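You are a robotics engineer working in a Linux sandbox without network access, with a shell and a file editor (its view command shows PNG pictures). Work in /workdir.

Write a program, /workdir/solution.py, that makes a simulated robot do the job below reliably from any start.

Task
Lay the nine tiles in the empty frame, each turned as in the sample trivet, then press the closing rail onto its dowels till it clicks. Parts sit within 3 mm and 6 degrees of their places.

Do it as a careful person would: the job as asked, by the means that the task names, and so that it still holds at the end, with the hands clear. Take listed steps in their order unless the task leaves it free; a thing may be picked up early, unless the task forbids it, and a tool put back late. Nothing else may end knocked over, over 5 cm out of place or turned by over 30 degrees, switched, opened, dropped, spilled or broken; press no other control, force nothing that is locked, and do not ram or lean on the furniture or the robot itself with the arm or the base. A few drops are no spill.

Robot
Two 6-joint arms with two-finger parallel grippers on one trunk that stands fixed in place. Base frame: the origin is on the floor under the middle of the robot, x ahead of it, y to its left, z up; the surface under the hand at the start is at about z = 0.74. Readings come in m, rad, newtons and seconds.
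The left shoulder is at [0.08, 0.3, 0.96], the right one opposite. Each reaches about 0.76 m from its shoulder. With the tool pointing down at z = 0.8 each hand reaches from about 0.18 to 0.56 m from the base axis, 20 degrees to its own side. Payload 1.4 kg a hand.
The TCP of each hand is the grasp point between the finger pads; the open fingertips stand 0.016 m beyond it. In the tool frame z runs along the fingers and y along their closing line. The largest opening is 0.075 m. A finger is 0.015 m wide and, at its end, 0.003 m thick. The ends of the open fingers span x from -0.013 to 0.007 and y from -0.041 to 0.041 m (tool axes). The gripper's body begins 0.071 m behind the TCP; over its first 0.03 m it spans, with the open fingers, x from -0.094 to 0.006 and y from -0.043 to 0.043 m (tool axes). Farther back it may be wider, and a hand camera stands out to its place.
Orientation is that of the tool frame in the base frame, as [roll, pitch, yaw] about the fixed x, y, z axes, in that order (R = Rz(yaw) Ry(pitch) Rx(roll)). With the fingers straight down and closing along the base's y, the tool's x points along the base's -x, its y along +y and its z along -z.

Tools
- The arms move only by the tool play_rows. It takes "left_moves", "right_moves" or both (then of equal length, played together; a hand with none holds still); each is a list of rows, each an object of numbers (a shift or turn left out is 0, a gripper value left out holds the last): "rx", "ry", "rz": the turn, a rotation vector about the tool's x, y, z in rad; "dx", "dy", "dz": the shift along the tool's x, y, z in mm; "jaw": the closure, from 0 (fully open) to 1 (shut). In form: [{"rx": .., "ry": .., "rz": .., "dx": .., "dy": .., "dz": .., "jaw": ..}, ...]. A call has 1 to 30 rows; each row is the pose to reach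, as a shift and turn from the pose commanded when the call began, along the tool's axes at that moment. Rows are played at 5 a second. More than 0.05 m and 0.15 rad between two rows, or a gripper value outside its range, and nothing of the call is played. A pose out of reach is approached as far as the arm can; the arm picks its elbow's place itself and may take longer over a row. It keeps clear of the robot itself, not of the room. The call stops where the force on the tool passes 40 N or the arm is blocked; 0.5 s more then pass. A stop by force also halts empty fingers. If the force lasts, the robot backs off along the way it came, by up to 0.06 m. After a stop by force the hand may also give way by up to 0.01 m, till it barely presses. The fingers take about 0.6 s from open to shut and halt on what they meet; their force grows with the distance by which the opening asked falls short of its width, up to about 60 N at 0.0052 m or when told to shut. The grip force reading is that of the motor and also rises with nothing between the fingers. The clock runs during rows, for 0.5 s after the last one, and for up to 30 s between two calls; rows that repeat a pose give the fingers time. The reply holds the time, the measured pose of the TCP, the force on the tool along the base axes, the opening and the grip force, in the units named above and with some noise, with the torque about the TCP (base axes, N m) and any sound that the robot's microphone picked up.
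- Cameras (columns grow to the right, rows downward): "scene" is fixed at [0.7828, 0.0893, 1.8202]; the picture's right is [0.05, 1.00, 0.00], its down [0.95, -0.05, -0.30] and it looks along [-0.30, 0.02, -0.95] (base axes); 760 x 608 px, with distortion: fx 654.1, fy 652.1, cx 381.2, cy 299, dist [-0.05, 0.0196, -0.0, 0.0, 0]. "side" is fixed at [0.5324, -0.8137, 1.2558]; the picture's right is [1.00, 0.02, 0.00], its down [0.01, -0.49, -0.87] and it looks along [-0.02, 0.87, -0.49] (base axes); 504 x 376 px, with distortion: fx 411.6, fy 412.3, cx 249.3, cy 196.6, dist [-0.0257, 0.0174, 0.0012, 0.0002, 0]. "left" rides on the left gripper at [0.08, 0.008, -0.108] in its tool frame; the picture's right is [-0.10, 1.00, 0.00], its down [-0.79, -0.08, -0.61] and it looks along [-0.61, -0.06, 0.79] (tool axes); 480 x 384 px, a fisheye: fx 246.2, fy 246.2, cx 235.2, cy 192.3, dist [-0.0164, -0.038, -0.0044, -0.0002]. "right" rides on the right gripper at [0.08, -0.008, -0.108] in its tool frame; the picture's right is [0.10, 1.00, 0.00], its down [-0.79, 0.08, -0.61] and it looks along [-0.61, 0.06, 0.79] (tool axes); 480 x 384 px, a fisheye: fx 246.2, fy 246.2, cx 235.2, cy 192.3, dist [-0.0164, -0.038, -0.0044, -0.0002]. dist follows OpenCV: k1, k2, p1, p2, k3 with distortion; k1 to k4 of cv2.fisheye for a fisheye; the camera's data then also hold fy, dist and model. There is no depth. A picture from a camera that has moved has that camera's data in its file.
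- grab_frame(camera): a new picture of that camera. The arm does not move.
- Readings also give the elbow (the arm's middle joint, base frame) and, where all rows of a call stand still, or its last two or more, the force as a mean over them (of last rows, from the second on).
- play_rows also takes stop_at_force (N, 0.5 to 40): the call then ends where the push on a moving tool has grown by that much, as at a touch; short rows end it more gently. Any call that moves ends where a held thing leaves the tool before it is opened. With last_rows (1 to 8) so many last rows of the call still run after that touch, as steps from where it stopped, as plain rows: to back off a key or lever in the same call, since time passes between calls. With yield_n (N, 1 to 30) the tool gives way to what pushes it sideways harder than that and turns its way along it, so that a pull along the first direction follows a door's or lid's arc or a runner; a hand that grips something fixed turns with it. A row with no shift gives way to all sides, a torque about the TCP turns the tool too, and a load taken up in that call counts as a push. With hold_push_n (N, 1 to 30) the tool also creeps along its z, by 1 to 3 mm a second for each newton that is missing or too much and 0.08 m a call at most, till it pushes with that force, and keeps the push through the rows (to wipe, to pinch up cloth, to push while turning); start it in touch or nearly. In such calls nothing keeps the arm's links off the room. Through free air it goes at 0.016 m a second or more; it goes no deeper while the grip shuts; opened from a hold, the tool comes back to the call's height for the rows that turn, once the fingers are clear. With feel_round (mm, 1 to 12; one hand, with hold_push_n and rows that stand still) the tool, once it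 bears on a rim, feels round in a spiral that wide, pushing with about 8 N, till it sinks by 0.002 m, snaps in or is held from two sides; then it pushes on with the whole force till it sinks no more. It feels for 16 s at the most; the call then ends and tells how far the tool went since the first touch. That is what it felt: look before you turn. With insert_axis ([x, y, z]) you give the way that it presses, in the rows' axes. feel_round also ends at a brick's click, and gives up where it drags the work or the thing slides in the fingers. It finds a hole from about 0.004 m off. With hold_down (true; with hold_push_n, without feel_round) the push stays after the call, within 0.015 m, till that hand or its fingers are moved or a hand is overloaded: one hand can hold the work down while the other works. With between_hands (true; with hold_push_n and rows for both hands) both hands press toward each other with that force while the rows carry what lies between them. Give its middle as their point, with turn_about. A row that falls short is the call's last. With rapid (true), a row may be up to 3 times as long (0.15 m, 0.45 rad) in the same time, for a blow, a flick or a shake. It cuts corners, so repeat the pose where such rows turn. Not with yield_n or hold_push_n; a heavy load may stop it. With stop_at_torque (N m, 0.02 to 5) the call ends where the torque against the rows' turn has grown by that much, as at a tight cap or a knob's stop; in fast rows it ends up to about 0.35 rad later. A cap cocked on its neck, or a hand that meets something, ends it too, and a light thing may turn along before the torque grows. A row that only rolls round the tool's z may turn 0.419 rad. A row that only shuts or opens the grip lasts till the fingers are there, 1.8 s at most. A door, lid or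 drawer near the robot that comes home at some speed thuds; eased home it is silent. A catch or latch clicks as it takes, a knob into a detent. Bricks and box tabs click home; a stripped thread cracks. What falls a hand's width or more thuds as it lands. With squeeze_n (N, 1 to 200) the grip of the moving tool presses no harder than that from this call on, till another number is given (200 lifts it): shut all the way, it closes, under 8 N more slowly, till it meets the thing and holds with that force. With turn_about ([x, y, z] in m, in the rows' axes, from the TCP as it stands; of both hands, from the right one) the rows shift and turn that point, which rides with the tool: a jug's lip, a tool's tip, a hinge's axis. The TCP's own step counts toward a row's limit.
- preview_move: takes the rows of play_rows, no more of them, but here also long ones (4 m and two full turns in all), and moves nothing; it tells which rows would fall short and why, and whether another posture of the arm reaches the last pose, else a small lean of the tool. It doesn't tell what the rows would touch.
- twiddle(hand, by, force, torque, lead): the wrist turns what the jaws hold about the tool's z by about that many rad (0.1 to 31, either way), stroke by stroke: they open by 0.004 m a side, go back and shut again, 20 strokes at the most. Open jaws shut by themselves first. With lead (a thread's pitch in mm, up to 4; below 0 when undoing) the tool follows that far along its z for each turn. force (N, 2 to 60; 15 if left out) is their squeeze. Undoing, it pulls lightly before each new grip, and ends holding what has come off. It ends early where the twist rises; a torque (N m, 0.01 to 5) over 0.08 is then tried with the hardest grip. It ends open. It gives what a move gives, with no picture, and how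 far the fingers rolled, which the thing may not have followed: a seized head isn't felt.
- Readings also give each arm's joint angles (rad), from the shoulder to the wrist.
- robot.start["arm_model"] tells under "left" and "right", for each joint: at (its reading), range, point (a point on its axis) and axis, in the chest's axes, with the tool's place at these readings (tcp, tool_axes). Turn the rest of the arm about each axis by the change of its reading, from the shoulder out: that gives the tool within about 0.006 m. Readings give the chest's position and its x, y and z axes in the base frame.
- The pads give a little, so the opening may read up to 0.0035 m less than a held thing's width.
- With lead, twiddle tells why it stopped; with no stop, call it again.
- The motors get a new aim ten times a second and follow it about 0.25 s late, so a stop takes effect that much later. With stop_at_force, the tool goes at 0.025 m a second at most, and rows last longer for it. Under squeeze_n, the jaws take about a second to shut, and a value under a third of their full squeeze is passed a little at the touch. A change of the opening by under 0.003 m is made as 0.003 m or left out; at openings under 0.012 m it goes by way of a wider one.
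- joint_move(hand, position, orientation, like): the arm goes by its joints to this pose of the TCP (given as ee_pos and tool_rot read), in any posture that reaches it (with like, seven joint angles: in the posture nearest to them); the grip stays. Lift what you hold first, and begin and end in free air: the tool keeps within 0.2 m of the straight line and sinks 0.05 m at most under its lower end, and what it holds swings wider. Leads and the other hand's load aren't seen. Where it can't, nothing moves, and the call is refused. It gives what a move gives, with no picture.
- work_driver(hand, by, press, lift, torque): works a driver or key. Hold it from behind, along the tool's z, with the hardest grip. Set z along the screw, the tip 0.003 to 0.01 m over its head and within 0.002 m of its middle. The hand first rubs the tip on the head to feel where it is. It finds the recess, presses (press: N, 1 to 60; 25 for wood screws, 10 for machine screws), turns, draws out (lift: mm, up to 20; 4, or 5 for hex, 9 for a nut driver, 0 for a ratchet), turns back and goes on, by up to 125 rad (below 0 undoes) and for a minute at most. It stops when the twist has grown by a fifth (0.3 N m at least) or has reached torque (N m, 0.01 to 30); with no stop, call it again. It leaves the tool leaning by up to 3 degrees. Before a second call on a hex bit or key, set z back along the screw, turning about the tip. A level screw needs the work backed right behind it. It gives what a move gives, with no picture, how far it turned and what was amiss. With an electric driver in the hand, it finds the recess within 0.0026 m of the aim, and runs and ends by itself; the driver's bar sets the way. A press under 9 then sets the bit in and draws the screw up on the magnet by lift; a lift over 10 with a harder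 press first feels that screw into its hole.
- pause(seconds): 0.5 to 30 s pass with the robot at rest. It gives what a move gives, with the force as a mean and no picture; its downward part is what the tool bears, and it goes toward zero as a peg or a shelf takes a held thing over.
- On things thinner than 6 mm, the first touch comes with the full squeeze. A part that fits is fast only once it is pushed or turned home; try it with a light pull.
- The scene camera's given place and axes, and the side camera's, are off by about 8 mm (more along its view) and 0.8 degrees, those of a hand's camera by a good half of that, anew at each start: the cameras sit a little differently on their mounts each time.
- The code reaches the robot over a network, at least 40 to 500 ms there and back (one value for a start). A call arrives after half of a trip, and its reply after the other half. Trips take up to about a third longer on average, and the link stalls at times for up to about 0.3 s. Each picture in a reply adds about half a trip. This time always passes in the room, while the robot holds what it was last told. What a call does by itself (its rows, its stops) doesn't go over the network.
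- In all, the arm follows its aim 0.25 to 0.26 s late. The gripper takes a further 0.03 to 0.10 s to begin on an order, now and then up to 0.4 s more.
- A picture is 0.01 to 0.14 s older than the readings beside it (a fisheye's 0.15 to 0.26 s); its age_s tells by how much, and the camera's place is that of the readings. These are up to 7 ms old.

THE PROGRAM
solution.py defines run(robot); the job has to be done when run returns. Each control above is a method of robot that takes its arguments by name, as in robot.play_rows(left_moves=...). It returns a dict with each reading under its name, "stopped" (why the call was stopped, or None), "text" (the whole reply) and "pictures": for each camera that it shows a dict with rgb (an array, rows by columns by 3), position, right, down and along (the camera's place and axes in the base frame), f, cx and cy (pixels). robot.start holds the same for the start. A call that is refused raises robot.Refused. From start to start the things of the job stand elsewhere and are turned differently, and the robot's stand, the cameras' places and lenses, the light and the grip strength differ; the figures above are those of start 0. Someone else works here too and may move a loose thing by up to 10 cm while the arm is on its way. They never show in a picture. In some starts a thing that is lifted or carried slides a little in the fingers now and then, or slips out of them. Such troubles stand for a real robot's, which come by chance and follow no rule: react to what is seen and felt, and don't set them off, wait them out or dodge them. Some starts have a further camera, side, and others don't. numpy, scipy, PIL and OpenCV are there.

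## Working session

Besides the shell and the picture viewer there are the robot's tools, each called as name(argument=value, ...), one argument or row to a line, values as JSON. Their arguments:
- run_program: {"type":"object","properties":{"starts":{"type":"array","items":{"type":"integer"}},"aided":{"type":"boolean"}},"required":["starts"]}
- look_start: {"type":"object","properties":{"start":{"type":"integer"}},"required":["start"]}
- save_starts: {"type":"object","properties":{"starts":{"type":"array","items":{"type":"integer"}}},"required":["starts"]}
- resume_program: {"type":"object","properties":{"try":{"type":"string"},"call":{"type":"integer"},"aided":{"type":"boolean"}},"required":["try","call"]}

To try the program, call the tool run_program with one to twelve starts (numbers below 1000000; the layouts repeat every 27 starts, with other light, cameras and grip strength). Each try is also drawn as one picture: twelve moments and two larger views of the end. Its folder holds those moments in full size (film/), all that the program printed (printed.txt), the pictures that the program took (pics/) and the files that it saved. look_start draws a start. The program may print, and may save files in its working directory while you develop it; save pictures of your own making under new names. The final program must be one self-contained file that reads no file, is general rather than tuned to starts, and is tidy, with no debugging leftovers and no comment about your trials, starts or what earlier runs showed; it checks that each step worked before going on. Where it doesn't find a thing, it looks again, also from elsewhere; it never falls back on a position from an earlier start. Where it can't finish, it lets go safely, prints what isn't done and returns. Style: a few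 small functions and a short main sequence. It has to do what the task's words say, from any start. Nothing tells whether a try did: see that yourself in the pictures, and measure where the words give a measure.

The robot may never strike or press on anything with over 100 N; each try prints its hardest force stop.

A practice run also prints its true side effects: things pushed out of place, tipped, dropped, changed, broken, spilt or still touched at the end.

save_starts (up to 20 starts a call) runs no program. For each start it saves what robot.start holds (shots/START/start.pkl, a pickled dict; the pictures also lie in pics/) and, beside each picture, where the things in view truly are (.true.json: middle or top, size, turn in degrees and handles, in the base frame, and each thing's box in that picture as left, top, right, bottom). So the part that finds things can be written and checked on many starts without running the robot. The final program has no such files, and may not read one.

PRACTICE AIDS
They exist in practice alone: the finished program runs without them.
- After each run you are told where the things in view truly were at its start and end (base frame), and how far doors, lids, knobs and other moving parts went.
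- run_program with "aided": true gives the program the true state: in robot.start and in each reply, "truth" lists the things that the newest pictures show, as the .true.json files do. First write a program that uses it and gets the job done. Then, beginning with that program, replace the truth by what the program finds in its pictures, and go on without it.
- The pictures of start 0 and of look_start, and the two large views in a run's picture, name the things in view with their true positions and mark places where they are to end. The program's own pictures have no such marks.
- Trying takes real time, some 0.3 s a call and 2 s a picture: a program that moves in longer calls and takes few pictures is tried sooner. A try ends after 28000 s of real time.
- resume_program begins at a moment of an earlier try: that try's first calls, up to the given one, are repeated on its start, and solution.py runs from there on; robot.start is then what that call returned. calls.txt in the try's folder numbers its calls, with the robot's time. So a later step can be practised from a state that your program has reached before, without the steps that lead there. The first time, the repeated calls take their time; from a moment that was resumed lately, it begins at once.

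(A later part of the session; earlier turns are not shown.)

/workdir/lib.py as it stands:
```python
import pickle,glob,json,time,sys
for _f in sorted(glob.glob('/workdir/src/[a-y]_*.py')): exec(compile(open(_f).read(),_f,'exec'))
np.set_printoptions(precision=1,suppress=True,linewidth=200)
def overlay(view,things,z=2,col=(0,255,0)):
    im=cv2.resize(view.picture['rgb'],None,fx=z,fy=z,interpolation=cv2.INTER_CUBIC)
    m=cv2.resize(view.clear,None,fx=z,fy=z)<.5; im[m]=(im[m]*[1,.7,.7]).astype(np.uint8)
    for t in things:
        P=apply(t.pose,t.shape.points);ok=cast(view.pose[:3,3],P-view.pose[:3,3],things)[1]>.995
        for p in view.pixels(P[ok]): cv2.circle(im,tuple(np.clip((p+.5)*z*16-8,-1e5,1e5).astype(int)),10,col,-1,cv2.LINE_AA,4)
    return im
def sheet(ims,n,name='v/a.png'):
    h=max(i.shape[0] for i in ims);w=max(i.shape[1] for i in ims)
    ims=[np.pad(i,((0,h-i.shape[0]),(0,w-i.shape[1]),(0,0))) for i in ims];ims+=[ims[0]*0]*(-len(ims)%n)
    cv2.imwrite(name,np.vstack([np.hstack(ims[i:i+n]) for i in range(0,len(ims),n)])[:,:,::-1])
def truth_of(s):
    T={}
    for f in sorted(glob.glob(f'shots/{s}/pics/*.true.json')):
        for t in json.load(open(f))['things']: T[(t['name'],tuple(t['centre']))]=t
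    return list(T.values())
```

```bash
cd /workdir; cat src/f_plan.py src/h_main.py
```

```text
# ---------------------------------------------------------------- planning

LEANS = DEG * np.array([20, 10, 30, 0, 38, -10])
LIFT = 45 * MM
SECTIONS = MM * np.array([(15.7, -6, 2.5), (2.6, -18, 4), (-11.3, -27, 6.4), (-35.7, -43, 16), (-55, -94, 24)])
BULK = MM * np.array([(88, 8, -119, 20), (88, -8, -119, 20), (-44, 0, -100, 48), (-44, 0, -150, 45), (-44, 0, -210, 55)])
KEEP_OUT = MM * np.array([(x, side * y, z, radius) for side in (1, -1) for x, y, z, radius in
                          ((0, 40, 15, 57), (0, 40, -70, 60), (-61, 27, -40, 76), (70, 0, -119, 79))])
ROBOT_STAND = Thing(Shape('stand', [((-150, -450, 0), (145, 450, 70), BLACK, BLACK)]), shift(z=TABLE))


@dataclass
class Step:
    """One thing to do, and the skill that does it. The grip is the tool's pose in the axes of the thing."""
    skill: callable
    arm: Arm
    thing: Thing
    grip: np.ndarray
    goal: np.ndarray = None
    cell: tuple = None


def hand_balls(gap):
    """The hand's outline as balls (x, y, z, radius) in the tool's axes."""
    z, front, thick = np.r_[SECTIONS[:1], between(SECTIONS, 3)].T
    one = np.vstack([np.c_[x + 0 * z, y + 0 * z, z] for x in (front, 6 * MM) for y in (0, thick)])
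    return np.r_[np.pad(np.vstack(fingers(one, gap)), ((0, 0), (0, 1))), BULK]


def room(balls, pose, things):
    """The least distance between the balls, placed at pose, and the things."""
    least = 1.0
    for thing in things:
        points = apply(inv(thing.pose) @ pose, balls[:, :3])
        for low, high, _, _ in thing.shape.boxes:
            outside = np.maximum(low - points, points - high)
            least = min(least, (norm(np.maximum(outside, 0)) + np.minimum(outside.max(1), 0) - balls[:, 3]).min())
    return least


def obstacles(table, pose, but):
    """What is in the way at this place. Within the frame, its floor does not count."""
    frame = Thing(WALLS, table.frame.pose) if table.in_frame(pose) else table.frame
    return [frame, *(thing for thing in table.things(but) if thing is not table.frame)]


def hand_room(table, pose, gap, but=None):
    over_table = (apply(pose, BULK[:, :3])[:, 2] - BULK[:, 3]).min() - TABLE
    return min(over_table - 8 * MM, room(hand_balls(gap), pose, obstacles(table, pose, but)),
               room(hand_balls(gap), pose, [table.easel]) - 10 * MM)


def tips_at(x, depth, lean, roll=0.0):
    """The tool's pose with the fingertips at x and their lowest corner at a depth below zero."""
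    return shift(x, 0, 5 * MM * abs(np.sin(lean)) - depth) @ pointing(lean, roll) @ shift(z=-TIP)


def width_of(shape):
    return 2 * shape.boxes[0][1][1]


def grips(shape):
    """The ways to hold a thing, the best first."""
    if shape is RAIL:
        return [turn(z=side * np.pi) @ tips_at(x, 5.5 * MM, lean)
                for x in (0, -35 * MM, 35 * MM, -65 * MM) for lean in np.sort(LEANS[:-1]) for side in range(2)]
    return [turn(z=side * QUARTER) @ tips_at(-13 * MM, 7 * MM, lean) for lean in LEANS for side in range(4)]


def pusher(lean):
    """The grip in which the front edges of the fingers touch a tile's near face."""
    tool = tips_at(0, 5.5 * MM, lean)
    edge = apply(tool, FINGER[3::-1])
    return shift(-25 * MM - max(edge[0, 0], np.interp(0, edge[:, 2], edge[:, 0]))) @ tool


def launch_of(cell):
    """Where a tile is lowered: outer ones a finger's room from the wall, middle ones half way into their gap."""
    return shift(ROW_STOPS[cell[0]] - (5 if cell[1] else 28) * MM, cell[1] * 42.5 * MM, THICK)


def reaching(table, arms, choices, *poses):
    """The first arm and grip that serve at all these poses in the frame, with room to rise."""
    for grip, arm in itertools.product(choices, sorted(arms, key=lambda arm: arm.distance(table.frame.pose))):
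        tools = [table.frame.pose @ pose @ grip for pose in poses]
        if arm.reaches(*tools, above(tools[-1], LIFT)):
            return arm, grip
    raise Failed('no arm reaches a place in the frame')


def holds_at(table, arms, thing, pose):
    """The (arm, grip number) pairs that can take or leave the thing at this pose, and what each costs."""
    costs = {}
    for number, grip in enumerate(grips(thing.shape)):
        tool = pose @ grip
        near = [arm for arm in arms if 0.15 < arm.distance(tool) < 0.68]
        space = hand_room(table, tool, width_of(thing.shape) + 10 * MM, thing) if near else 0
        for arm in near if space > 2 * MM else ():
            if arm.reaches(tool, above(tool, LIFT)):
                costs[arm, number] = 0.003 * number + 30 * max(0, 12 * MM - space) + table.grudge(arm, tool)
    return costs


def free_spots(table, thing):
    """Poses on the table with room round them, where a thing can be put down to be taken anew."""
    spots, others = [], table.things(thing) + [ROBOT_STAND]
    reach = thing.shape.radius + (20 if thing.shape is RAIL else 30) * MM
    for target in ((0.32, 0), (0.36, -0.2), (0.36, 0.2)):
        grid = plane_grid(shift(*target, TABLE + 5 * MM), (0.12, 0.12), 0.02).reshape(-1, 3)
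        for place in sorted(grid, key=lambda point: norm(point[:2] - target)):
            if room(np.array([[0, 0, 0, reach]]), shift(*place), others) > 0:
                spots.append(table.resting(thing.shape, shift(*place)))
                break
    return [spot @ turn(z=yaw + 1e-3) for spot in spots for yaw in np.arange(0, 2 * np.pi, QUARTER)]


def last_steps(table, arms, thing, cell):
    """The steps that put a tile in its cell or the rail on its dowels, with their costs, by (arm, grip number)."""
    if cell:
        goals = [launch_of(cell) @ turn(z=table.pattern[cell][1] * QUARTER + yaw)
                 for yaw in np.arange(0, 2 * np.pi - 0.1, thing.shape.period)]
    else:
        goals = [RAIL_SEAT, RAIL_SEAT @ turn(z=np.pi)]
    steps = {}
    for (number, grip), goal, arm in itertools.product(enumerate(grips(thing.shape)), goals, arms):
        tool = table.frame.pose @ goal @ grip
        suits = (goal @ grip)[1, 1] > 0.9 if cell else tilt_of(tool) > 155 * DEG and abs(grip[0, 3]) < 0.05
        if suits and arm.reaches(tool, above(tool, LIFT), shift(8 * MM) @ tool):
            steps[arm, number] = 0.0, Step(lay_tile if cell else set_rail, arm, thing, grip, goal, cell)
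    return steps


def relay_steps(table, thing, spots, onward=None):
    """The steps that leave the thing at a spot from which one of the onward steps can be made."""
    steps = {}
    for spot, holds in spots:
        costs = [0] if onward is None else [onward[hold][0] + holds[hold] for hold in holds.keys() & onward.keys()]
        for (arm, number), cost in holds.items() if costs else ():
            cost += 1 + min(costs) + 0.5 * apart(spot, table.frame.pose)
            if cost < steps.get((arm, number), [np.inf])[0]:
                steps[arm, number] = cost, Step(put_down, arm, thing, grips(thing.shape)[number], spot)
    return steps


def first_steps(table, arms, things, cell, aside=False):
    """The (cost, step) pairs that start one of these things on its way to a cell, to the dowels or aside."""
    starts = [(thing, holds_at(table, arms, thing, thing.pose)) for thing in things]
    ahead, spots = None if aside else last_steps(table, arms, things[0], cell), None
    for _ in range(4 * any(holds for _, holds in starts)):
        options = [(ahead[hold][0] + holds[hold] + apart(thing.pose, table.frame.pose), replace(ahead[hold][1], thing=thing))
                   for thing, holds in starts for hold in holds if hold in (ahead or ())]
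        if options:
            return options
        spots = spots or [(spot, holds_at(table, arms, things[0], spot)) for spot in free_spots(table, things[0])]
        ahead = relay_steps(table, things[0], spots, ahead)
    return []


def drag_steps(table, arms, thing):
    """The (cost, step) pairs that slide a thing, under closed fingertips, to where it is easier to take."""
    def awkward(pose):
        return (max(0, min(arm.distance(pose) for arm in arms) - 0.53) + max(0, 0.3 - pose[0, 3])
                + 0.1 * table.in_frame(pose, thing.shape.radius))

    outline = np.pad(thing.shape.points[thing.shape.points[:, 2] < 0] * [1, 1, 0.3], ((0, 0), (0, 1)))
    slides = []
    for angle, length in itertools.product(np.arange(0, 360, 20) * DEG, (0.03, 0.06, 0.09, 0.13)):
        way = length * np.array([np.cos(angle), np.sin(angle)])
        space = min(room(outline, shift(*part * way) @ thing.pose, [table.easel, *obstacles(table, thing.pose, thing)])
                    for part in np.arange(length, 0.005, -0.015) / length)
        end = shift(*way) @ thing.pose
        slides.append((awkward(end) + 0.2 * length + 8 * max(0, 12 * MM - space), end))
    options = []
    for arm, lean, roll in itertools.product(arms, DEG * np.array([25, 0, 40, 50, 56]), (QUARTER, -QUARTER)):
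        point = apply(inv(thing.pose), arm.base) * [1, 1, 0]
        inset = thing.shape.boxes[0][1] * (0.7, 0, 0) if thing.shape is RAIL else 12 * MM
        grip = shift(*np.clip(point, -inset, inset)) @ turn(z=arm.bearing(thing.pose) - yaw_of(thing.pose)) @ tips_at(0, 0, lean, roll)
        start = thing.pose @ grip
        if hand_room(table, start, 0, thing) > 3 * MM and arm.reaches(start, above(start, 30 * MM)):
            for cost, end in sorted(slides, key=lambda slide: slide[0])[:12]:
                if hand_room(table, end @ grip, 0, thing) > 3 * MM and arm.reaches(end @ grip):
                    options.append((cost + 0.02 * lean + table.grudge(arm, start), Step(drag, arm, thing, grip, end)))
                    break
    return options


def closing_step(table, arms):
    if not table.rail:
        return None
    place = shift(*RAIL_SEAT[:3, 3])
    arm, grip = reaching(table, arms, [tips_at(0, 0, lean) for lean in DEG * np.array([0, 8, 16, 24])], place)
    return Step(press_rail, arm, table.frame, place @ grip)


def mending_step(table, arms):
    """A push for a laid tile that is short of its cell, or the spreading of a row that has no room for its middle."""
    for cell in filter(table.is_short, table.foremost()):
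        tile = table.laid[cell].moved(table.frame.pose)
        x, y = table.laid[cell].pose[:2, 3]
        arm, grip = reaching(table, arms, map(pusher, LEANS[[2, 0, 4, 1]]),
                             shift(x - 10 * MM, y, THICK), shift(ROW_STOPS[cell[0]], y, THICK))
        return Step(push_home, arm, tile, grip, cell=cell)
    for row in ROW_STOPS:
        if table.is_narrow(row):
            place = shift(ROW_STOPS[row], 0, THICK)
            arm, grip = reaching(table, arms, [tips_at(4 * MM, 6 * MM, lean) for lean in LEANS], place)
            return Step(spread_row, arm, table.frame, place @ grip, cell=(row, 0))
    return None


def moving_step(table, arms):
    """The best step that clears the frame of a stray thing, or else brings on a tile, or at last the rail."""
    strays = table.strays() if table.open_cells() else []
    needs = [(cell, [thing for thing in table.loose if thing.shape is (table.pattern[cell][0] if cell else RAIL)])
             for cell in table.open_cells() or [None]]
    needs = [(None, strays[:1])] if strays else [(cell, things) for cell, things in needs if things]
    options = [option for cell, things in needs for option in first_steps(table, arms, things, cell, bool(strays))]
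    options = options or [option for _, things in needs for thing in things for option in drag_steps(table, arms, thing)]
    return min(options, key=lambda option: option[0], default=(0, None))[1]


# ---------------------------------------------------------------- the job

LOOKOUTS = [(0.34, 0.3, 0), (0.3, 0.3, 60 * DEG), (0.28, 0.2, -60 * DEG), (0.36, 0.08, -10 * DEG)]


def scene_view(robot):
    picture = robot.grab_frame(camera='scene')['pictures']['scene']
    return View(picture, camera_pose(picture))


def views(robot, arms):
    """Views of the table: from the fixed camera and then, for as long as more are wanted, from the hands too."""
    for arm in arms:
        park(arm)
    yield scene_view(robot)
    for arm in arms:
        side = np.sign(arm.base[1])
        for x, y, heading in LOOKOUTS:
            pose = shift(x, side * y, 0.92) @ turn(z=side * heading) @ pointing(0)
            if arm.reaches(pose):
                approach(arm, pose)
                yield scene_view(robot)
                yield arm.view()
        park(arm)


def calibrate(table, arm):
    """Measures how the camera sits on the hand, and lets the arm learn its errors from views of the frame."""
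    toward, good_views = arm.bearing(table.frame.pose), 0
    arm.set_gap(OPENING)
    for number, (heading, lean, back) in enumerate(((-0.5, 0.45, 0.12), (-1.4, 0.2, 0.14), (0, 0.4, 0.18), (-1, 0.5, 0.1))):
        pose = level(table.frame.pose, 0.85) @ turn(z=toward) @ shift(-back) @ turn(z=heading * toward) @ pointing(lean)
        for _ in range(8):
            if not arm.reaches(pose):
                pose = shift(-0.02 * np.cos(toward), -0.02 * np.sin(toward)) @ pose
        with suppress(Failed):
            approach(arm, pose)
            arm.measure_mount()
            if arm.contrast > 0.6 or number > 1:
                view_of_frame(table, arm)
                good_views += 1
        if good_views == 2:
            break
    park(arm)
    if not good_views:
        raise Failed(f'the {arm.name} camera does not see the frame')


def get_ready(robot, table, arms):
    for arm in arms:
        arm.jump(arm.joints)
    if not any(table.find_frame(view) and table.find_sample(view) for view in views(robot, arms)):
        raise Failed('the frame or the sample does not show')
    for arm in arms:
        park(arm)
    for arm in arms:
        calibrate(table, arm)


def next_step(robot, table, arms):
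    """What is to do next. Before anything is fetched, the table is looked over anew."""
    step = closing_step(table, arms) or mending_step(table, arms)
    for number, view in enumerate(() if step else views(robot, arms)):
        table.find_frame(view)
        table.find_loose(view, thorough=number > 0)
        if table.strays() or not table.open_cells():
            inspect(table, arms)
        step = closing_step(table, arms) or mending_step(table, arms) or moving_step(table, arms)
        if step:
            break
    return step


def let_go(table, arm):
    """Sets down what the hand still holds, notes where a thing that it lost may lie, and takes the hand away."""
    step = arm.load
    if step:
        step.thing.pose = table.resting(step.thing.shape, arm.pose @ inv(step.grip))
        with suppress(Failed):
            arm.move(above(arm.pose, max(0, TABLE + 0.07 - arm.pose[2, 3])))
            if arm.gap > width_of(step.thing.shape) - 5 * MM:
                spots = sorted(free_spots(table, step.thing), key=lambda spot: apart(spot, arm.pose))
                spots = [spot for spot in spots if arm.reaches(spot @ step.grip, above(spot @ step.grip, LIFT))]
                put_down(table, replace(step, goal=(spots or [step.thing.pose])[0]))
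    arm.load = None
    with suppress(Failed):
        arm.set_gap(min(OPENING, arm.gap + 8 * MM))
        park(arm)
        arm.jump(arm.joints)


def do_next_step(robot, table, arms):
    """Does one step. After a mishap the hands are cleared, so that the next step can start afresh."""
    step = None
    try:
        step = next_step(robot, table, arms)
        if step is None:
            raise Failed('nothing that is needed is in sight and in reach')
        for arm in arms:
            if arm is not step.arm:
                park(arm)
        step.skill(table, step)
    except Failed as mishap:
        print(f'Trying again: {mishap}.')
        table.mishaps.append((step.arm, step.thing.pose @ step.grip) if step else (None, None))
        for arm in arms:
            let_go(table, arm)


def run(robot):
    arms, table = [Arm(robot, name) for name in ('right', 'left')], Table()
    try:
        get_ready(robot, table, arms)
        for _ in range(90):
            if not table.closed and len(table.mishaps) < 16:
                do_next_step(robot, table, arms)
    except Failed as reason:
        print(f'Stopping: {reason}.')
    for arm in arms:
        let_go(table, arm)
    if not table.closed:
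        print(f'Not done: {len(CELLS) - len(table.laid)} of the tiles are not laid, and the rail is not pressed home.')
```

```bash
cd /workdir; cat src/g_skills.py src/z_dev.py
```

```text
# ---------------------------------------------------------------- looking with a hand

ROUGH = np.array([1.5 * MM, 1.5 * MM, 1.6 * MM, 2 * DEG, 2 * DEG, 1.5 * DEG])
FINE = np.array([0.7 * MM, 0.7 * MM, 1.3 * MM, 1.2 * DEG, 1.2 * DEG, 0.6 * DEG])
LENGTHWISE = np.array([0.7 * MM, 1.5 * MM, 1.4 * MM, 2 * DEG, 2 * DEG, 1.2 * DEG])
IN_GRIP = np.array([0.01, 0.01, 0.005, 0.1, 0.1, 0.05])


def anchor(arm, view, known, seen):
    """Puts the arm's and the view's pose right, so that what was seen lies at its known pose."""
    error = known @ inv(seen)
    view.pose = error @ view.pose
    arm.correct(error @ arm.pose)


def see_frame(table, arm, view, besides=()):
    """Finds the frame in a hand's view and takes the hand's pose from it."""
    for half, swing in ((15 * MM, 3 * DEG), (0.12, 25 * DEG)):
        seen = locate(view, table.frame, besides, table.laid_things(), half, swing)
        if seen is not None:
            break
    else:
        raise Failed('the frame does not show')
    if apart(seen, table.frame.pose) > 0.05 or abs(wrap(yaw_of(seen) - yaw_of(table.frame.pose))) > 9 * DEG:
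        table.frame.pose = level(seen, TABLE + FLOOR)
    anchor(arm, view, table.frame.pose, seen)


def see_loose(table, arm, thing):
    """Finds a loose thing with the hand's camera and takes the hand's pose from it, if it lies as the map says."""
    view = arm.view()
    seen = locate(view, thing, table.things(thing), half=25 * MM, swing=8 * DEG)
    if seen is None:
        table.loose.remove(thing)
        table.misses.append(thing.pose)
        table.find_loose(view)
        raise Failed(f'the {thing.shape.name} does not lie where it was')
    miss = difference(thing.pose, seen)
    if abs(miss[2]) < 14 * MM and norm(miss[3:5]) < 6 * DEG and norm(miss[:2]) < 0.02 and abs(miss[5]) < 5 * DEG:
        anchor(arm, view, thing.pose, seen)
    else:
        thing.pose = seen


def see_held(table, step, view):
    """Measures how the thing sits in the fingers, and leaves it out of the view."""
    held = Thing(step.thing.shape, step.arm.pose @ inv(step.grip))
    seen = locate(view, held, table.things(step.thing), half=12 * MM, swing=0, slack=IN_GRIP)
    if seen is None:
        raise Failed(f'the {held.shape.name} does not show in the fingers')
    step.grip = inv(seen) @ step.arm.pose
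    view.hide_thing(Thing(held.shape, seen))


def look_while_holding(table, step):
    """The held thing's pose in the frame's axes, from a new picture."""
    view = step.arm.view()
    see_held(table, step, view)
    see_frame(table, step.arm, view)
    return inv(table.frame.pose) @ step.arm.pose @ inv(step.grip)


def view_of_frame(table, arm):
    view = arm.view()
    see_frame(table, arm, view)
    return view


def highest_corner(shape, pose, goal):
    """How far the highest corner of a thing's top is above its goal."""
    low, high = shape.boxes[0][:2]
    return apply(inv(goal) @ pose, list(itertools.product((low[0], high[0]), (low[1], high[1]), [0])))[:, 2].max()


def off_seat(pose):
    """How high a rail, posed in the frame's axes, stands over its seat; endless if it is not over the dowels."""
    ends = apply(inv(RAIL_SEAT) @ pose, [(DOWEL, 0, 0), (-DOWEL, 0, 0)])
    return ends[:, 2].max() if norm(np.abs(ends[:, :2]) - (DOWEL, 0)).max() < 3.5 * MM else np.inf


def take_in(table, view, thing, cells):
    """Measures a thing on the frame. It counts as put in if it is on its dowels, or lies flat in one of the cells."""
    others = table.things(thing)
    for half, swing in ((14 * MM, 6 * DEG), (40 * MM, 25 * DEG)):
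        seen = locate(view, thing, others, half=half, swing=swing)
        if seen is not None:
            break
    else:
        return False
    thing.pose, flat = seen, table.resting(thing.shape, seen)
    if thing.shape is RAIL:
        cells = [None] if off_seat(inv(table.frame.pose) @ seen) < 7 * MM else []
    elif highest_corner(thing.shape, seen, flat) < 4.5 * MM:
        thing.pose = fit(view, Thing(thing.shape, flat), others, slack=FLAT, scales=(1.4, 1, 1))[0]
        cells = [cell for cell in cells if table.suits(thing, cell)]
    else:
        cells = []
    if cells:
        table.adopt(thing, cells[0])
    return bool(cells)


def see_laid(table, arm, *cells):
    """Measures the tiles of these cells. One that does not lie in its cell counts as loose again."""
    view = view_of_frame(table, arm)
    for cell in cells:
        tile = table.laid.pop(cell).moved(table.frame.pose)
        table.loose.append(tile)
        if not take_in(table, view, tile, [cell]):
            raise Failed(f'the {tile.shape.name} does not lie in its cell')
    return view


def see_rail(table, arm):
    """How high the rail stands over its seat. If it is not on its dowels, it counts as loose again."""
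    view, rail = view_of_frame(table, arm), table.rail.moved(table.frame.pose)
    table.rail = None
    table.loose.append(rail)
    if not take_in(table, view, rail, []):
        raise Failed('the rail is not on its dowels')
    return off_seat(table.rail.pose)


def inspect(table, arms):
    """Looks closely at the foremost tiles and at all that strays on the frame."""
    choices = [tips_at(-0.13, -0.06, lean) for lean in DEG * np.array([5, 15, -5, 25])]
    arm, grip = reaching(table, arms, choices, np.eye(4))
    arm.set_gap(OPENING)
    approach(arm, table.frame.pose @ grip)
    try:
        view = see_laid(table, arm, *table.foremost())
        for thing in table.strays():
            take_in(table, view, thing, table.open_cells())
    finally:
        park(arm)


# ---------------------------------------------------------------- moving things

def approach(arm, goal):
    arm.move(above(arm.pose, max(0, 0.86 - arm.pose[2, 3])), above(goal, max(0, 0.84 - goal[2, 3])), goal)


def park(arm):
    pose = shift(0.23, 0.44 * np.sign(arm.base[1]), 0.97) @ pointing(0)
    if not arm.is_at(pose, 20 * ROUGH):
        approach(arm, pose)


def pick(table, step):
    arm, thing = step.arm, step.thing
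    width = width_of(thing.shape)
    gaps = width + MM * np.array([24, 18, 14, 10])
    gap = next((g for g in gaps if hand_room(table, thing.pose @ step.grip, g, thing) > 6 * MM), gaps[-1])
    arm.set_gap(OPENING)
    approach(arm, above(thing.pose @ step.grip, LIFT))
    see_loose(table, arm, thing)
    arm.move(above(thing.pose @ step.grip, 15 * MM))
    see_loose(table, arm, thing)
    arm.set_gap(gap)
    arm.settle(above(thing.pose @ step.grip, 13 * MM), ROUGH)
    arm.settle(thing.pose @ step.grip, ROUGH * [1, 1, 0.7, 1, 1, 1])
    if not arm.is_at(thing.pose @ step.grip, 2 * ROUGH):
        raise Failed(f'the fingers did not get down beside the {thing.shape.name}')
    arm.set_gap(0, squeeze_n=30)
    if not width - 4.5 * MM < arm.gap < width + 2 * MM:
        raise Failed(f'the fingers did not close on the {thing.shape.name}')
    arm.load = step
    arm.move(above(arm.pose, LIFT))
    see_held(table, step, arm.view())


def release(table, step):
    step.thing.pose = table.resting(step.thing.shape, step.arm.pose @ inv(step.grip))
    step.arm.load = None
    step.arm.set_gap(width_of(step.thing.shape) + 8 * MM)
    step.arm.move(above(step.arm.pose, LIFT))


def put_down(table, step):
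    """Carries a thing to a spot on the table."""
    if not step.arm.load:
        pick(table, step)
    step.arm.move(above(step.goal @ step.grip, LIFT))
    step.arm.move(above(step.goal @ step.grip, -3 * MM), free=False)
    release(table, step)


def drag(table, step):
    """Presses lightly on a thing's top with closed fingertips and slides it along."""
    arm, thing = step.arm, step.thing
    arm.set_gap(0, squeeze_n=10)
    approach(arm, above(thing.pose @ step.grip, 30 * MM))
    see_loose(table, arm, thing)
    arm.move(above(thing.pose @ step.grip, 10 * MM))
    see_loose(table, arm, thing)
    arm.settle(above(thing.pose @ step.grip, 5 * MM), 1.5 * ROUGH)
    start, end = (above(pose @ step.grip, -18 * MM) for pose in (thing.pose, step.goal))
    arm.move(start, *(shift(*part * (end - start)[:3, 3]) @ start for part in (1 / 3, 2 / 3, 1)), free=False)
    arm.move(above(arm.pose, LIFT))
    thing.pose = step.goal


def hover(table, step, height, tolerance):
    """Brings the held thing exactly over its goal in the frame."""
    for _ in range(6):
        look_while_holding(table, step)
        goal = above(table.frame.pose @ step.goal, height) @ step.grip
        if step.arm.is_at(goal, 1.3 * tolerance):
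            return
        step.arm.settle(goal, tolerance)


def lower_into(table, step, clearance, depth, enough, tolerance):
    """Lowers the held thing from its clearance to a depth over its goal, and tries anew where it lands on a rim."""
    arm = step.arm
    arm.move(above(table.frame.pose @ step.goal @ step.grip, LIFT - FLOOR))
    for _ in range(8):
        hover(table, step, clearance, tolerance)
        goal = above(table.frame.pose @ step.goal, depth) @ step.grip
        arm.move(goal)
        for _ in range(3):
            if arm.pose[2, 3] > goal[2, 3] + 1.2 * MM:
                arm.nudge(goal, tolerance)
        if highest_corner(step.thing.shape, look_while_holding(table, step), step.goal) < enough:
            return
        arm.move(above(goal, clearance - depth + 2 * MM))
    raise Failed(f'the {step.thing.shape.name} does not go in')


def lay_tile(table, step):
    pick(table, step)
    lower_into(table, step, 14.5 * MM, 1 * MM, 4.5 * MM, ROUGH if step.cell[1] else FINE)
    if step.cell[1]:
        step.goal = shift(ROW_STOPS[step.cell[0]] + 0.5 * MM - step.goal[0, 3]) @ step.goal
        step.arm.settle(table.frame.pose @ step.goal @ step.grip, LENGTHWISE)
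        hover(table, step, 0.5 * MM, LENGTHWISE)
    release(table, step)
    table.adopt(step.thing, step.cell)
    see_laid(table, step.arm, step.cell)


def push_home(table, step):
    """Pushes a laid tile with two fingertips toward the back wall, till it is in line with its row."""
    arm, stop = step.arm, ROW_STOPS[step.cell[0]]

    def tile_at():
        return table.laid[step.cell].pose[:3, 3]

    def behind(x):
        return table.frame.pose @ shift(x, tile_at()[1], THICK) @ step.grip

    def pushed_to():
        return (inv(table.frame.pose) @ arm.pose @ inv(step.grip))[0, 3]

    arm.set_gap(24 * MM)
    approach(arm, above(behind(tile_at()[0] - 9 * MM), 18 * MM))
    see_laid(table, arm, step.cell)
    arm.settle(above(behind(tile_at()[0] - 7 * MM), 10 * MM), ROUGH)
    arm.settle(behind(tile_at()[0] - 6 * MM), ROUGH)
    slack = 0.0
    for _ in range(8):
        x = tile_at()[0]
        if x > stop - 0.7 * MM:
            break
        if x < stop - 10 * MM:
            arm.move(behind(stop - 5 * MM + slack))
        else:
            arm.nudge(behind(stop + slack), LENGTHWISE)
        tile_at()[0] = max(x, pushed_to() - slack)
        see_laid(table, arm, step.cell)
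        if tile_at()[0] > x + 1.5 * MM or pushed_to() - tile_at()[0] > slack:
            slack = pushed_to() - tile_at()[0]
    arm.move(shift(-8 * MM, 0, 4 * MM) @ arm.pose, shift(-10 * MM, 0, LIFT) @ arm.pose)
    see_laid(table, arm, step.cell)


def spread_row(table, step):
    """Opens the fingers between a row's outer tiles, which sets both against the walls."""
    arm, cells = step.arm, [(step.cell[0], 1), (step.cell[0], -1)]
    arm.set_gap(14 * MM)
    approach(arm, above(table.frame.pose @ step.grip, 20 * MM))
    see_laid(table, arm, *cells)
    arm.settle(above(table.frame.pose @ step.grip, 11 * MM), ROUGH)
    arm.settle(table.frame.pose @ step.grip, ROUGH * [1.5, 0.7, 0.8, 1, 1, 1])
    for gap in (36 * MM, 43 * MM, 49 * MM, 30 * MM):
        arm.set_gap(gap)
    arm.move(above(arm.pose, LIFT))
    for cell in cells:
        table.laid[cell].pose[1, 3] = cell[1] * PITCH
    see_laid(table, arm, *cells)


def rub(arm, pose, radius):
    """Leads the tool round a pose in a widening spiral, and back to it."""
    path = [arm.joints]
    for angle in np.arange(0, 8 * np.pi, np.pi / 4):
        offset = radius * angle / (8 * np.pi) * np.array([np.cos(angle), np.sin(angle)])
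        path.append(arm.joints_for(shift(*offset) @ pose, path[-1])[0])
    arm.follow(path[1:] + path[1:2], free=False)


def set_rail(table, step):
    """Rubs the rail lightly on the dowels' tops till its holes drop over them."""
    arm = step.arm
    pick(table, step)
    arm.move(above(table.frame.pose @ step.goal @ step.grip, LIFT - FLOOR))
    for _ in range(6):
        hover(table, step, 16 * MM, FINE * [1.3, 1.3, 1, 0.7, 0.7, 0.6])
        goal = above(table.frame.pose @ step.goal, 3 * MM) @ step.grip
        arm.move(goal, free=False)
        rub(arm, goal, 3.5 * MM)
        seen = look_while_holding(table, step)
        if off_seat(seen) < 7 * MM:
            release(table, step)
            step.thing.pose = above(table.frame.pose @ step.goal, 2 * MM)
            table.adopt(step.thing, None)
            return
        arm.move(above(goal, 15 * MM))
    raise Failed('the rail does not go onto its dowels')


def press_rail(table, step):
    """Presses on the rail with open fingers, harder each time, till it clicks."""
    arm = step.arm
    arm.set_gap(60 * MM)
    approach(arm, above(table.frame.pose @ step.grip, 35 * MM))
    see_rail(table, arm)
    for force in (21, 26, 30):
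        arm.settle(above(table.frame.pose @ step.grip, 10 * MM), ROUGH)
        start = arm.joints
        arm.play([arm.aim] * 28, hold_push_n=force)
        clicked = any(sound in arm.reading['text'] for sound in ('snap', 'click'))
        arm.jump(start)
        arm.move(above(table.frame.pose @ step.grip, 35 * MM))
        if see_rail(table, arm) < (3 if clicked else 0.5) * MM:
            table.closed = True
            return
    raise Failed('the rail does not click home')


# ================= development harness
import pickle,time,traceback,os
LOG=[];PICS=[];NOW=[0,0];TRUTH=[None];LIMIT=[1000]
np.set_printoptions(precision=1,suppress=True,linewidth=220)
def say(*a): print('%5.0f'%NOW[0],*a)
def six(T): return '[%.1f %.1f %.1f | %.1f %.1f %.1f]'%tuple(twist(T)/[MM,MM,MM,DEG,DEG,DEG])
def flat(T): return '(%.1f %.1f %.1f y%.1f t%.1f)'%(*T[:3,3]/MM,yaw_of(T)/DEG,tilt_of(T)/DEG)
class Spy:
    def __init__(s,r): s.r=r;s.start=r.start;s.Refused=r.Refused
    def __getattr__(s,n):
        def call(**k):
            r=getattr(s.r,n)(**k);NOW[1]+=1
            if 't' in r: NOW[0]=r['t']
            if 'truth' in r and n=='grab_frame': TRUTH[0]=r['truth'];LOG.append(('truth',NOW[1],r['truth']))
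            for c in r.get('pictures',{}).values():
                c['n']=len(PICS);PICS.append({**c,'rgb':cv2.imencode('.png',c['rgb'])[1],'t':NOW[0],'call':NOW[1]})
            if n!='grab_frame':
                extra=[l for l in r['text'].split('\n') if not l.startswith(("t:","left_","right_","chest")) and "joints allow" not in l]
                if extra: say('   TEXT',NOW[1],extra)
                LOG.append(('call',NOW[1],n,{a:b for a,b in r.items() if a not in('text','pictures','truth')}))
            return r
        return call
def pack(ts): return [(t.shape.name,t.pose.copy()) for t in ts]
def wrapf(name,before=None,after=None):
    f=globals()[name]
    def g(*a,**k):
        if before: before(*a,**k)
        r=f(*a,**k)
        if after: after(r,*a,**k)
        return r
    globals()[name]=g
AG=[0]
wrapf('fit',after=lambda r,*a,**k:AG.__setitem__(0,r[1]))
def _loc(r,view,thing,others=(),riders=(),half=15*MM,swing=6*DEG,slack=FREE,**k):
    LOG.append(('locate',view.picture['n'],view.pose.copy(),np.packbits(view.clear>0),pack([thing]),pack(others),pack(riders),half,swing,slack,r,AG[0],k))
    say('    p%d'%view.picture['n'],thing.shape.name,'ag %.2f'%AG[0],'NOT FOUND' if r is None else six(inv(thing.pose)@r))
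wrapf('locate',after=_loc)
def _anchor(arm,view,known,seen): LOG.append(('anchor',arm.name,arm.joints.copy(),known@inv(seen)@arm.pose,NOW[0]))
wrapf('anchor',before=_anchor)
def _step(s,robot,table,arms):
    say('MAP frame',flat(table.frame.pose),'missing',[table.missing(x) for x in TILES+[RAIL]],'call',NOW[1])
    LOG.append(('map',NOW[1],pickle.dumps((pack(table.things()),table.easel.pose,{c:(t.shape.name,t.pose) for c,t in table.laid.items()}))))
    if isinstance(s,Step): say('STEP',s.skill.__name__,s.arm.name,s.thing.shape.name,flat(s.thing.pose),'lean %.0f'%(180-tilt_of(s.grip)/DEG),'->',s.cell,flat(s.goal) if s.goal is not None else '')
wrapf('next_step',after=_step)
STATES={}
def _state(robot,table,arms):
    def name(x): return x.shape.name,x.pose.copy()
    STATES[NOW[1]]=pickle.dumps(([{k:v for k,v in a.__dict__.items() if k not in('robot','reading','load')} for a in arms],name(table.frame),table.easel.pose,{c:(s.name,k) for c,(s,k) in table.pattern.items()},[name(x) for x in table.loose],{c:name(x) for c,x in table.laid.items()},table.rail and name(table.rail)))
    say('STATE at call',NOW[1])
wrapf('do_next_step',before=_state)
def restore(robot,blob):
    A,f,e,p,lo,la,r=pickle.loads(blob);SH={s.name:s for s in TILES+[RAIL,FRAME]};arms=[]
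    for d in A:
        a=Arm.__new__(Arm);a.__dict__.update(d);a.robot=robot;a.load=None;arms.append(a)
    T=lambda x:Thing(SH[x[0]],x[1])
    t=Table();t.frame=T(f);t.easel=Thing(EASEL,e);t.pattern={c:(SH[n],k) for c,(n,k) in p.items()};t.loose=[T(x) for x in lo];t.laid={c:T(x) for c,x in la.items()};t.rail=r and T(r)
    for a in arms: a.call('pause',seconds=0.5)
    return t,arms
wrapf('see_held',after=lambda r,table,step,view:say('   grip',flat(step.grip@shift(z=TIP)),'gap %.1f'%(step.arm.gap/MM),'F',step.arm.reading[step.arm.name+'_grip_force']))
wrapf('look_while_holding',after=lambda r,table,step:say('   held vs goal',(difference(r,step.goal)/[MM,MM,MM,DEG,DEG,DEG])))
wrapf('see_laid',after=lambda r,table,arm,*cells:say('   tile',*[flat(table.laid[c].pose) for c in cells],'tips',(inv(table.frame.pose)@arm.pose@shift(z=TIP))[:3,3]/MM))
wrapf('see_rail',after=lambda r,table,arm:say('   rail',flat(table.rail.pose),'off %.1f'%(r/MM)))
wrapf('find_mount',after=lambda r,p,n,g:say('mount',(r[0]-n)[:3,3]/MM,'%.2f'%r[1]))
wrapf('calibrate',after=lambda r,t,arm:say('bias',arm.bias[:3]/MM,arm.bias[3:]/DEG))
_sg=Arm.set_gap
def _set_gap(a,g,**k):
    _sg(a,g,**k)
    if 33*MM<g<52*MM: say('   gap asked %.1f got %.1f F %.1f'%(g/MM,a.gap/MM,a.reading[a.name+'_grip_force']))
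Arm.set_gap=_set_gap
_run=run
def run(robot):
    try: _run(Spy(robot))
    finally: print('\n'*3+' '*1500);pickle.dump((robot.start,LOG,PICS),open('log.pkl','wb'));pickle.dump(STATES,open('states.pkl','wb'))
```

```bash
cd /workdir; cat keys.py m.py modes.py; cat u1.py; cat t12.py; ls runs | tail -30
```

```text
KEYS={(-0.026, 0.244): 0, (-0.538, 0.086): 1, (0.298, 0.255): 2, (0.265, 0.208): 3, (0.293, 0.248): 4, (0.468, 0.154): 5, (0.293, 0.251): 6, (0.468, 0.147): 7, (0.061, -0.047): 8, (0.251, 0.192): 9, (0.572, 0.332): 10, (-0.538, 0.084): 11, (-0.588, 0.091): 12, (0.323, 0.295): 13, (-0.593, 0.084): 14, (-0.771, 0.058): 15, (0.222, 0.154): 16, (-0.688, 0.079): 17, (0.07, -0.045): 18, (0.489, 0.185): 19, (0.182, 0.105): 20, (0.101, 0.002): 21, (-0.017, 0.318): 22, (-0.398, 0.112): 23, (0.452, 0.136): 24, (0.504, 0.209): 25, (-0.393, 0.11): 26}

MODES={1:'rail',5:'rail',19:'drag',14:'drag',21:'drag'}

def which(robot):
    j=robot.start['left_joint angles'];return KEYS[min(KEYS,key=lambda k:abs(k[0]-j[0])+abs(k[1]-j[1]))]
class Done(Exception): pass
def ends(p): return (apply(inv(RAIL_SEAT)@p,[(DOWEL,0,0),(-DOWEL,0,0)])[::1 if (inv(RAIL_SEAT)@p)[0,0]>0 else -1]-[(DOWEL,0,0),(-DOWEL,0,0)]).ravel()/MM
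def down(arm): return (arm.pose[:3,:3].T@[0,0,-1.]).tolist()
def x_rail(table,step):
    arm=step.arm;pick(table,step)
    arm.move(above(table.frame.pose@step.goal@step.grip,LIFT-FLOOR))
    def look(tag):
        p=look_while_holding(table,step);say('RES',tag,ends(p),'ok' if off_seat(p)<7*MM else '--');return off_seat(p)<7*MM
    for trial in range(9):
        hover(table,step,16*MM,FINE*[1.3,1.3,1,.7,.7,.6]);kind=trial%3;look('hover')
        if kind==1:
            for i in range(2):
                with suppress(Failed): arm.play([arm.aim]*10,hold_push_n=8,feel_round=4,insert_axis=down(arm))
                if look('feel%d'%i): break
            arm.aim=arm.joints if arm.reading['stopped'] else arm.aim
            arm.jump(arm.joints_for(above(table.frame.pose@step.goal,19*MM)@step.grip,arm.joints)[0])
        else:
            goal=above(table.frame.pose@step.goal,(3 if kind==0 else -2)*MM)@step.grip
            arm.move(goal,free=False)
            if not look('peck%d'%kind):
                for i in range(2):
                    rub(arm,goal,3.5*MM)
                    if look('rub%d.%d'%(kind,i)): break
            arm.move(above(table.frame.pose@step.goal,19*MM)@step.grip)
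    put_down(table,replace(step,goal=step.thing.pose));raise Done
ND=[0]
def x_drag(table,step):
    arm,thing=step.arm,step.thing;ND[0]+=1
    arm.set_gap(0,squeeze_n=10)
    approach(arm,above(thing.pose@step.grip,30*MM));see_loose(table,arm,thing)
    arm.move(above(thing.pose@step.grip,10*MM));see_loose(table,arm,thing)
    arm.settle(above(thing.pose@step.grip,5*MM),1.5*ROUGH)
    def tell(tag):
        seen=locate(arm.view(),Thing(thing.shape,table.resting(thing.shape,arm.pose@inv(step.grip))),half=.06,swing=.5)
        say('RES',tag,'hand',difference(arm.pose,thing.pose@step.grip)/[MM,MM,MM,DEG,DEG,DEG],'F',arm.reading[arm.name+'_wrist_force'],'thing',None if seen is None else difference(seen,thing.pose)/[MM,MM,MM,DEG,DEG,DEG])
    say('RES want',difference(step.goal,thing.pose)[:2]/MM,'r %.0f'%(arm.distance(thing.pose@step.grip)/MM));tell('over')
    if ND[0]%2:
        start,end=(above(p@step.grip,-18*MM) for p in (thing.pose,step.goal))
        arm.move(start,free=False);tell('A down')
        arm.move(*(shift(*part*(end-start)[:3,3])@start for part in (1/3,2/3,1)),free=False);tell('A end')
        arm.move(above(arm.pose,LIFT))
    else:
        arm.play([arm.aim]*10,hold_push_n=4,insert_axis=down(arm));tell('B down')
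        arm.move(above(step.goal@step.grip,5*MM),free=False,hold_push_n=4,insert_axis=down(arm));tell('B end')
        arm.jump(arm.joints_for(above(arm.pose,LIFT),arm.joints)[0])
    thing.pose=step.goal
    if ND[0]==4: park(arm);raise Done
_run2=run
def run(robot):
    global moving_step,set_rail,drag
    s=which(robot);mode=MODES.get(s%27,'full');print('layout',s,mode)
    if mode=='rail': Table.open_cells=lambda t:[];set_rail=x_rail
    if mode=='drag':
        drag=x_drag
        def moving_step(table,arms):
            o=[o for t in table.loose if not holds_at(table,arms,t,t.pose) for o in drag_steps(table,arms,t)]
            if not o: raise Done
            return min(o,key=lambda o:o[0],default=(0,None))[1]
    with suppress(Done): _run2(robot)
exec(open('lib.py').read())
def load(r):
    st,LOG,PICS=pickle.load(open(f'runs/{r}/log.pkl','rb'))
    for p in PICS: p['rgb']=cv2.imdecode(p['rgb'],1)
    return st,LOG,PICS
SH={s.name:s for s in TILES+[RAIL,FRAME]}
def un(l): return [Thing(SH[n],p) for n,p in l]
def view_of(e,PICS):
    v=View(PICS[e[1]],e[2].copy());v.clear=np.unpackbits(e[3])[:v.clear.size].reshape(v.clear.shape).astype(np.float32);return v
def six(T): return '[%.1f %.1f %.1f | %.1f %.1f %.1f]'%tuple(twist(T)/[MM,MM,MM,DEG,DEG,DEG])
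def flat(T): return '(%.1f %.1f %.1f y%.1f t%.1f)'%(*T[:3,3]/MM,yaw_of(T)/DEG,tilt_of(T)/DEG)
exec(open('u1.py').read())
r=sys.argv[1];st,LOG,PICS=load(r);ims=[]
for n in map(int,sys.argv[2:]):
    es=[e for e in LOG if e[0]=='locate' and e[1]==n];row=[]
    for name in ('rail','frame'):
        e=[e for e in es if e[4][0][0]==name]
        if not e: continue
        e=e[-1];v=view_of(e,PICS);v.clear[:]=1;th=un(e[4])[0]
        if e[10] is not None: th.pose=e[10]
        row.append((v,th))
    z=3;im=cv2.resize(row[0][0].picture['rgb'],None,fx=z,fy=z,interpolation=cv2.INTER_CUBIC)
    im=(255*(im/255)**.75).astype(np.uint8)
    for (v,t),col in zip(row,((0,255,0),(255,0,255))):
        P=apply(t.pose,t.shape.points);ok=cast(v.pose[:3,3],P-v.pose[:3,3],[t])[1]>.995
        for p in v.pixels(P[ok]): cv2.circle(im,tuple(np.clip((p+.5)*z*16-8,-1e5,1e5).astype(int)),14,col,-1,cv2.LINE_AA,4)
    ims.append(im[250:1000,200:1250])
sheet(ims,2)
007_start6
008_start6
009_start0
009_start13
010_start0
011_start0
012_start0
012_start13
013_start0
013_start1
013_start2
014_start1
014_start2
015_start0
015_start1
015_start14
015_start19
015_start2
015_start21
015_start5
015_start9
016_start1
016_start13
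016_start14
016_start19
016_start2
016_start21
016_start3
016_start5
016_start6
```

```bash
cd /workdir; for s in 19 14 21; do echo == $s; grep -E "RES|STEP|Trying" runs/016_start$s/printed.txt | cut -c1-260; done
```

```text
== 19
   47 STEP x_drag right yellow tile (730.6 -391.1 750.5 y61.2 t0.0) lean 40 -> None (608.4 -346.7 750.5 y61.2 t0.0)
   70 RES want [-122.2   44.5] r 651
   70 RES over hand [-0.8  0.2  5.6  0.2 -0.   0.2] F [1.0, -0.7, 0.9] thing [ 0.   0.5 -0.   0.  -0.   0. ]
   72 RES A down hand [ 8.7  1.4 -1.   0.  -2.3  0.1] F [-7.1, 0.1, 4.7] thing [10.5  1.9 -0.9 -0.1 -0.   0.6]
   78 RES A end hand [-106.1   41.5   -0.9   -0.3   -4.    -0.1] F [4.4, -0.9, -0.4] thing [-98.4  36.3  -0.9  -0.1  -0.5 -13.6]
   87 STEP x_drag left blue tile (751.6 138.8 750.5 y-144.8 t0.0) lean 56 -> None (629.4 183.2 750.5 y-144.8 t0.0)
  114 RES want [-122.2   44.5] r 680
  114 RES over hand [-1.6  1.5  2.9  0.3  0.6  0.4] F [-3.6, 0.7, 0.2] thing [ 0.1 -0.1  0.9 -0.1 -0.2 -0. ]
  117 RES B down hand [ 4.8  0.2 -0.9  0.  -1.5  0.3] F [-7.3, 2.7, 3.6] thing [ 0.7 -0.2  0.3 -0.1  0.1  0. ]
  121 RES B end hand [-91.5  37.4  -5.3  -2.  -11.   -0.2] F [2.7, -0.9, 3.8] thing [-78.1  30.6  -1.2   0.5   0.3  -1.8]
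  132 STEP x_drag left blue tile (675.7 164.4 750.5 y-147.3 t0.0) lean 40 -> None (576.1 248.0 750.5 y-147.3 t0.0)
  148 RES want [-99.6  83.6] r 603
  148 RES over hand [-1.7 -0.5  6.9  0.2 -0.2  0. ] F [-2.4, 1.1, 2.5] thing [ 0.  -0.   0.   0.1  0.   0. ]
  151 RES A down hand [10.  -1.5 -0.8 -0.4 -2.8  0. ] F [-4.7, -0.4, 4.0] thing [13.  -1.1 -0.4  0.4  0.2  0.2]
  155 RES A end hand [-84.8  78.8  -0.9  -0.5  -3.7  -0.5] F [5.0, -1.2, 0.3] thing [-79.5  75.6  -0.3   0.3   0.3  -6.5]
== 14
   48 STEP x_drag right blue tile (730.7 -266.4 750.5 y100.4 t0.0) lean 40 -> None (608.6 -310.9 750.5 y100.4 t0.0)
   70 RES want [-122.2  -44.5] r 648
   70 RES over hand [-0.6 -0.1  4.8  0.3  0.4  0.2] F [1.4, -1.0, 1.3] thing [-0.2  0.3  0.   0.1  0.1  0. ]
   72 RES A down hand [ 9.   0.9  0.1 -0.2 -2.7  0.1] F [-6.0, -1.9, 4.0] thing [ 9.5  0.6 -1.  -0.   0.  -0.3]
   77 RES A end hand [-107.3  -40.2   -0.     0.1   -4.3    0.8] F [4.4, 1.5, -0.2] thing [-104.5  -39.4   -0.9   -0.1   -0.2    2.1]
   88 STEP x_drag right yellow tile (688.0 -21.6 750.5 y49.7 t0.0) lean 40 -> None (643.0 56.3 750.5 y49.7 t0.0)
Trying again: the yellow tile does not lie where it was.
  117 STEP x_drag left yellow tile (710.4 60.4 750.5 y49.1 t0.0) lean 40 -> None (645.4 173.0 750.5 y49.1 t0.0)
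  140 RES want [-65.  112.6] r 668
  140 RES over hand [-0.3  0.2  6.9  0.4 -0.1  0. ] F [6.0, 0.4, -1.0] thing [ 0.5  0.9  1.1 -0.1  0.1  0.1]
  142 RES A down hand [ 6.6 -0.8 -1.9 -0.6 -2.   0.2] F [-3.5, 1.3, 3.0] thing [ 3.8  0.9 -0.3 -0.2  0.4  0.8]
  147 RES A end hand [-53.  104.7  -2.3  -1.7  -3.4  -0.4] F [4.2, -1.8, 0.2] thing [-54.4 104.   -0.7  -0.   -0.1  -5.7]
== 21
   42 STEP x_drag right rail (679.1 -186.5 750.0 y-41.1 t0.0) lean 25 -> None (557.0 -230.9 750.0 y-41.1 t0.0)
   63 RES want [-122.2  -44.5] r 584
   63 RES over hand [-1.4 -1.6  4.4  0.2 -0.2  0.2] F [-2.5, -1.6, 1.4] thing [-0.3 -0.9  0.5  0.2 -0.9 -0.4]
   64 RES A down hand [ 8.1  3.8 -1.   0.3 -2.1 -0. ] F [-4.0, -2.0, 3.6] thing [ 0.6 -0.6 -0.7  0.7 -0.5 -0. ]
   69 RES A end hand [-112.   -42.4  -10.6    0.    -2.    -0.1] F [3.8, 1.6, -1.2] thing None
   79 STEP x_drag left blue tile (730.4 265.7 750.5 y10.1 t0.0) lean 40 -> None (600.4 265.7 750.5 y10.1 t0.0)
  101 RES want [-130.    0.] r 647
  101 RES over hand [-0.4 -1.5  3.6 -0.3  0.4 -0.4] F [-1.8, 0.0, 1.0] thing [ 0.6  0.1 -0.2 -0.2 -0.3 -0.4]
  104 RES B down hand [ 6.5 -0.4 -1.2 -0.4 -1.3 -0.5] F [-8.6, -0.8, 4.7] thing [ 5.7  0.7 -1.1 -0.  -0.2 -0.8]
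  108 RES B end hand [-92.9   4.4 -15.2  -0.1  -9.2   0.2] F [4.2, -0.5, 2.5] thing None
  118 STEP x_drag left blue tile (739.6 266.4 750.5 y9.8 t0.0) lean 40 -> None (609.6 266.4 750.5 y9.8 t0.0)
  133 RES want [-130.    0.] r 656
  133 RES over hand [-2.1  1.1  6.7  0.1  0.3  0.3] F [-4.4, -0.3, 1.2] thing [ 0.  0. -0. -0. -0. -0.]
  135 RES A down hand [ 8.7  0.9 -1.6  0.  -2.3 -0. ] F [-6.6, 0.0, 3.8] thing [10.2 -0.4 -1.1 -0.1 -0.1 -0.5]
  140 RES A end hand [-113.8    0.4   -1.9   -0.1   -3.6    0.4] F [4.1, 0.3, -0.5] thing [-107.4    1.    -1.3    0.1    0.1    3.8]
```

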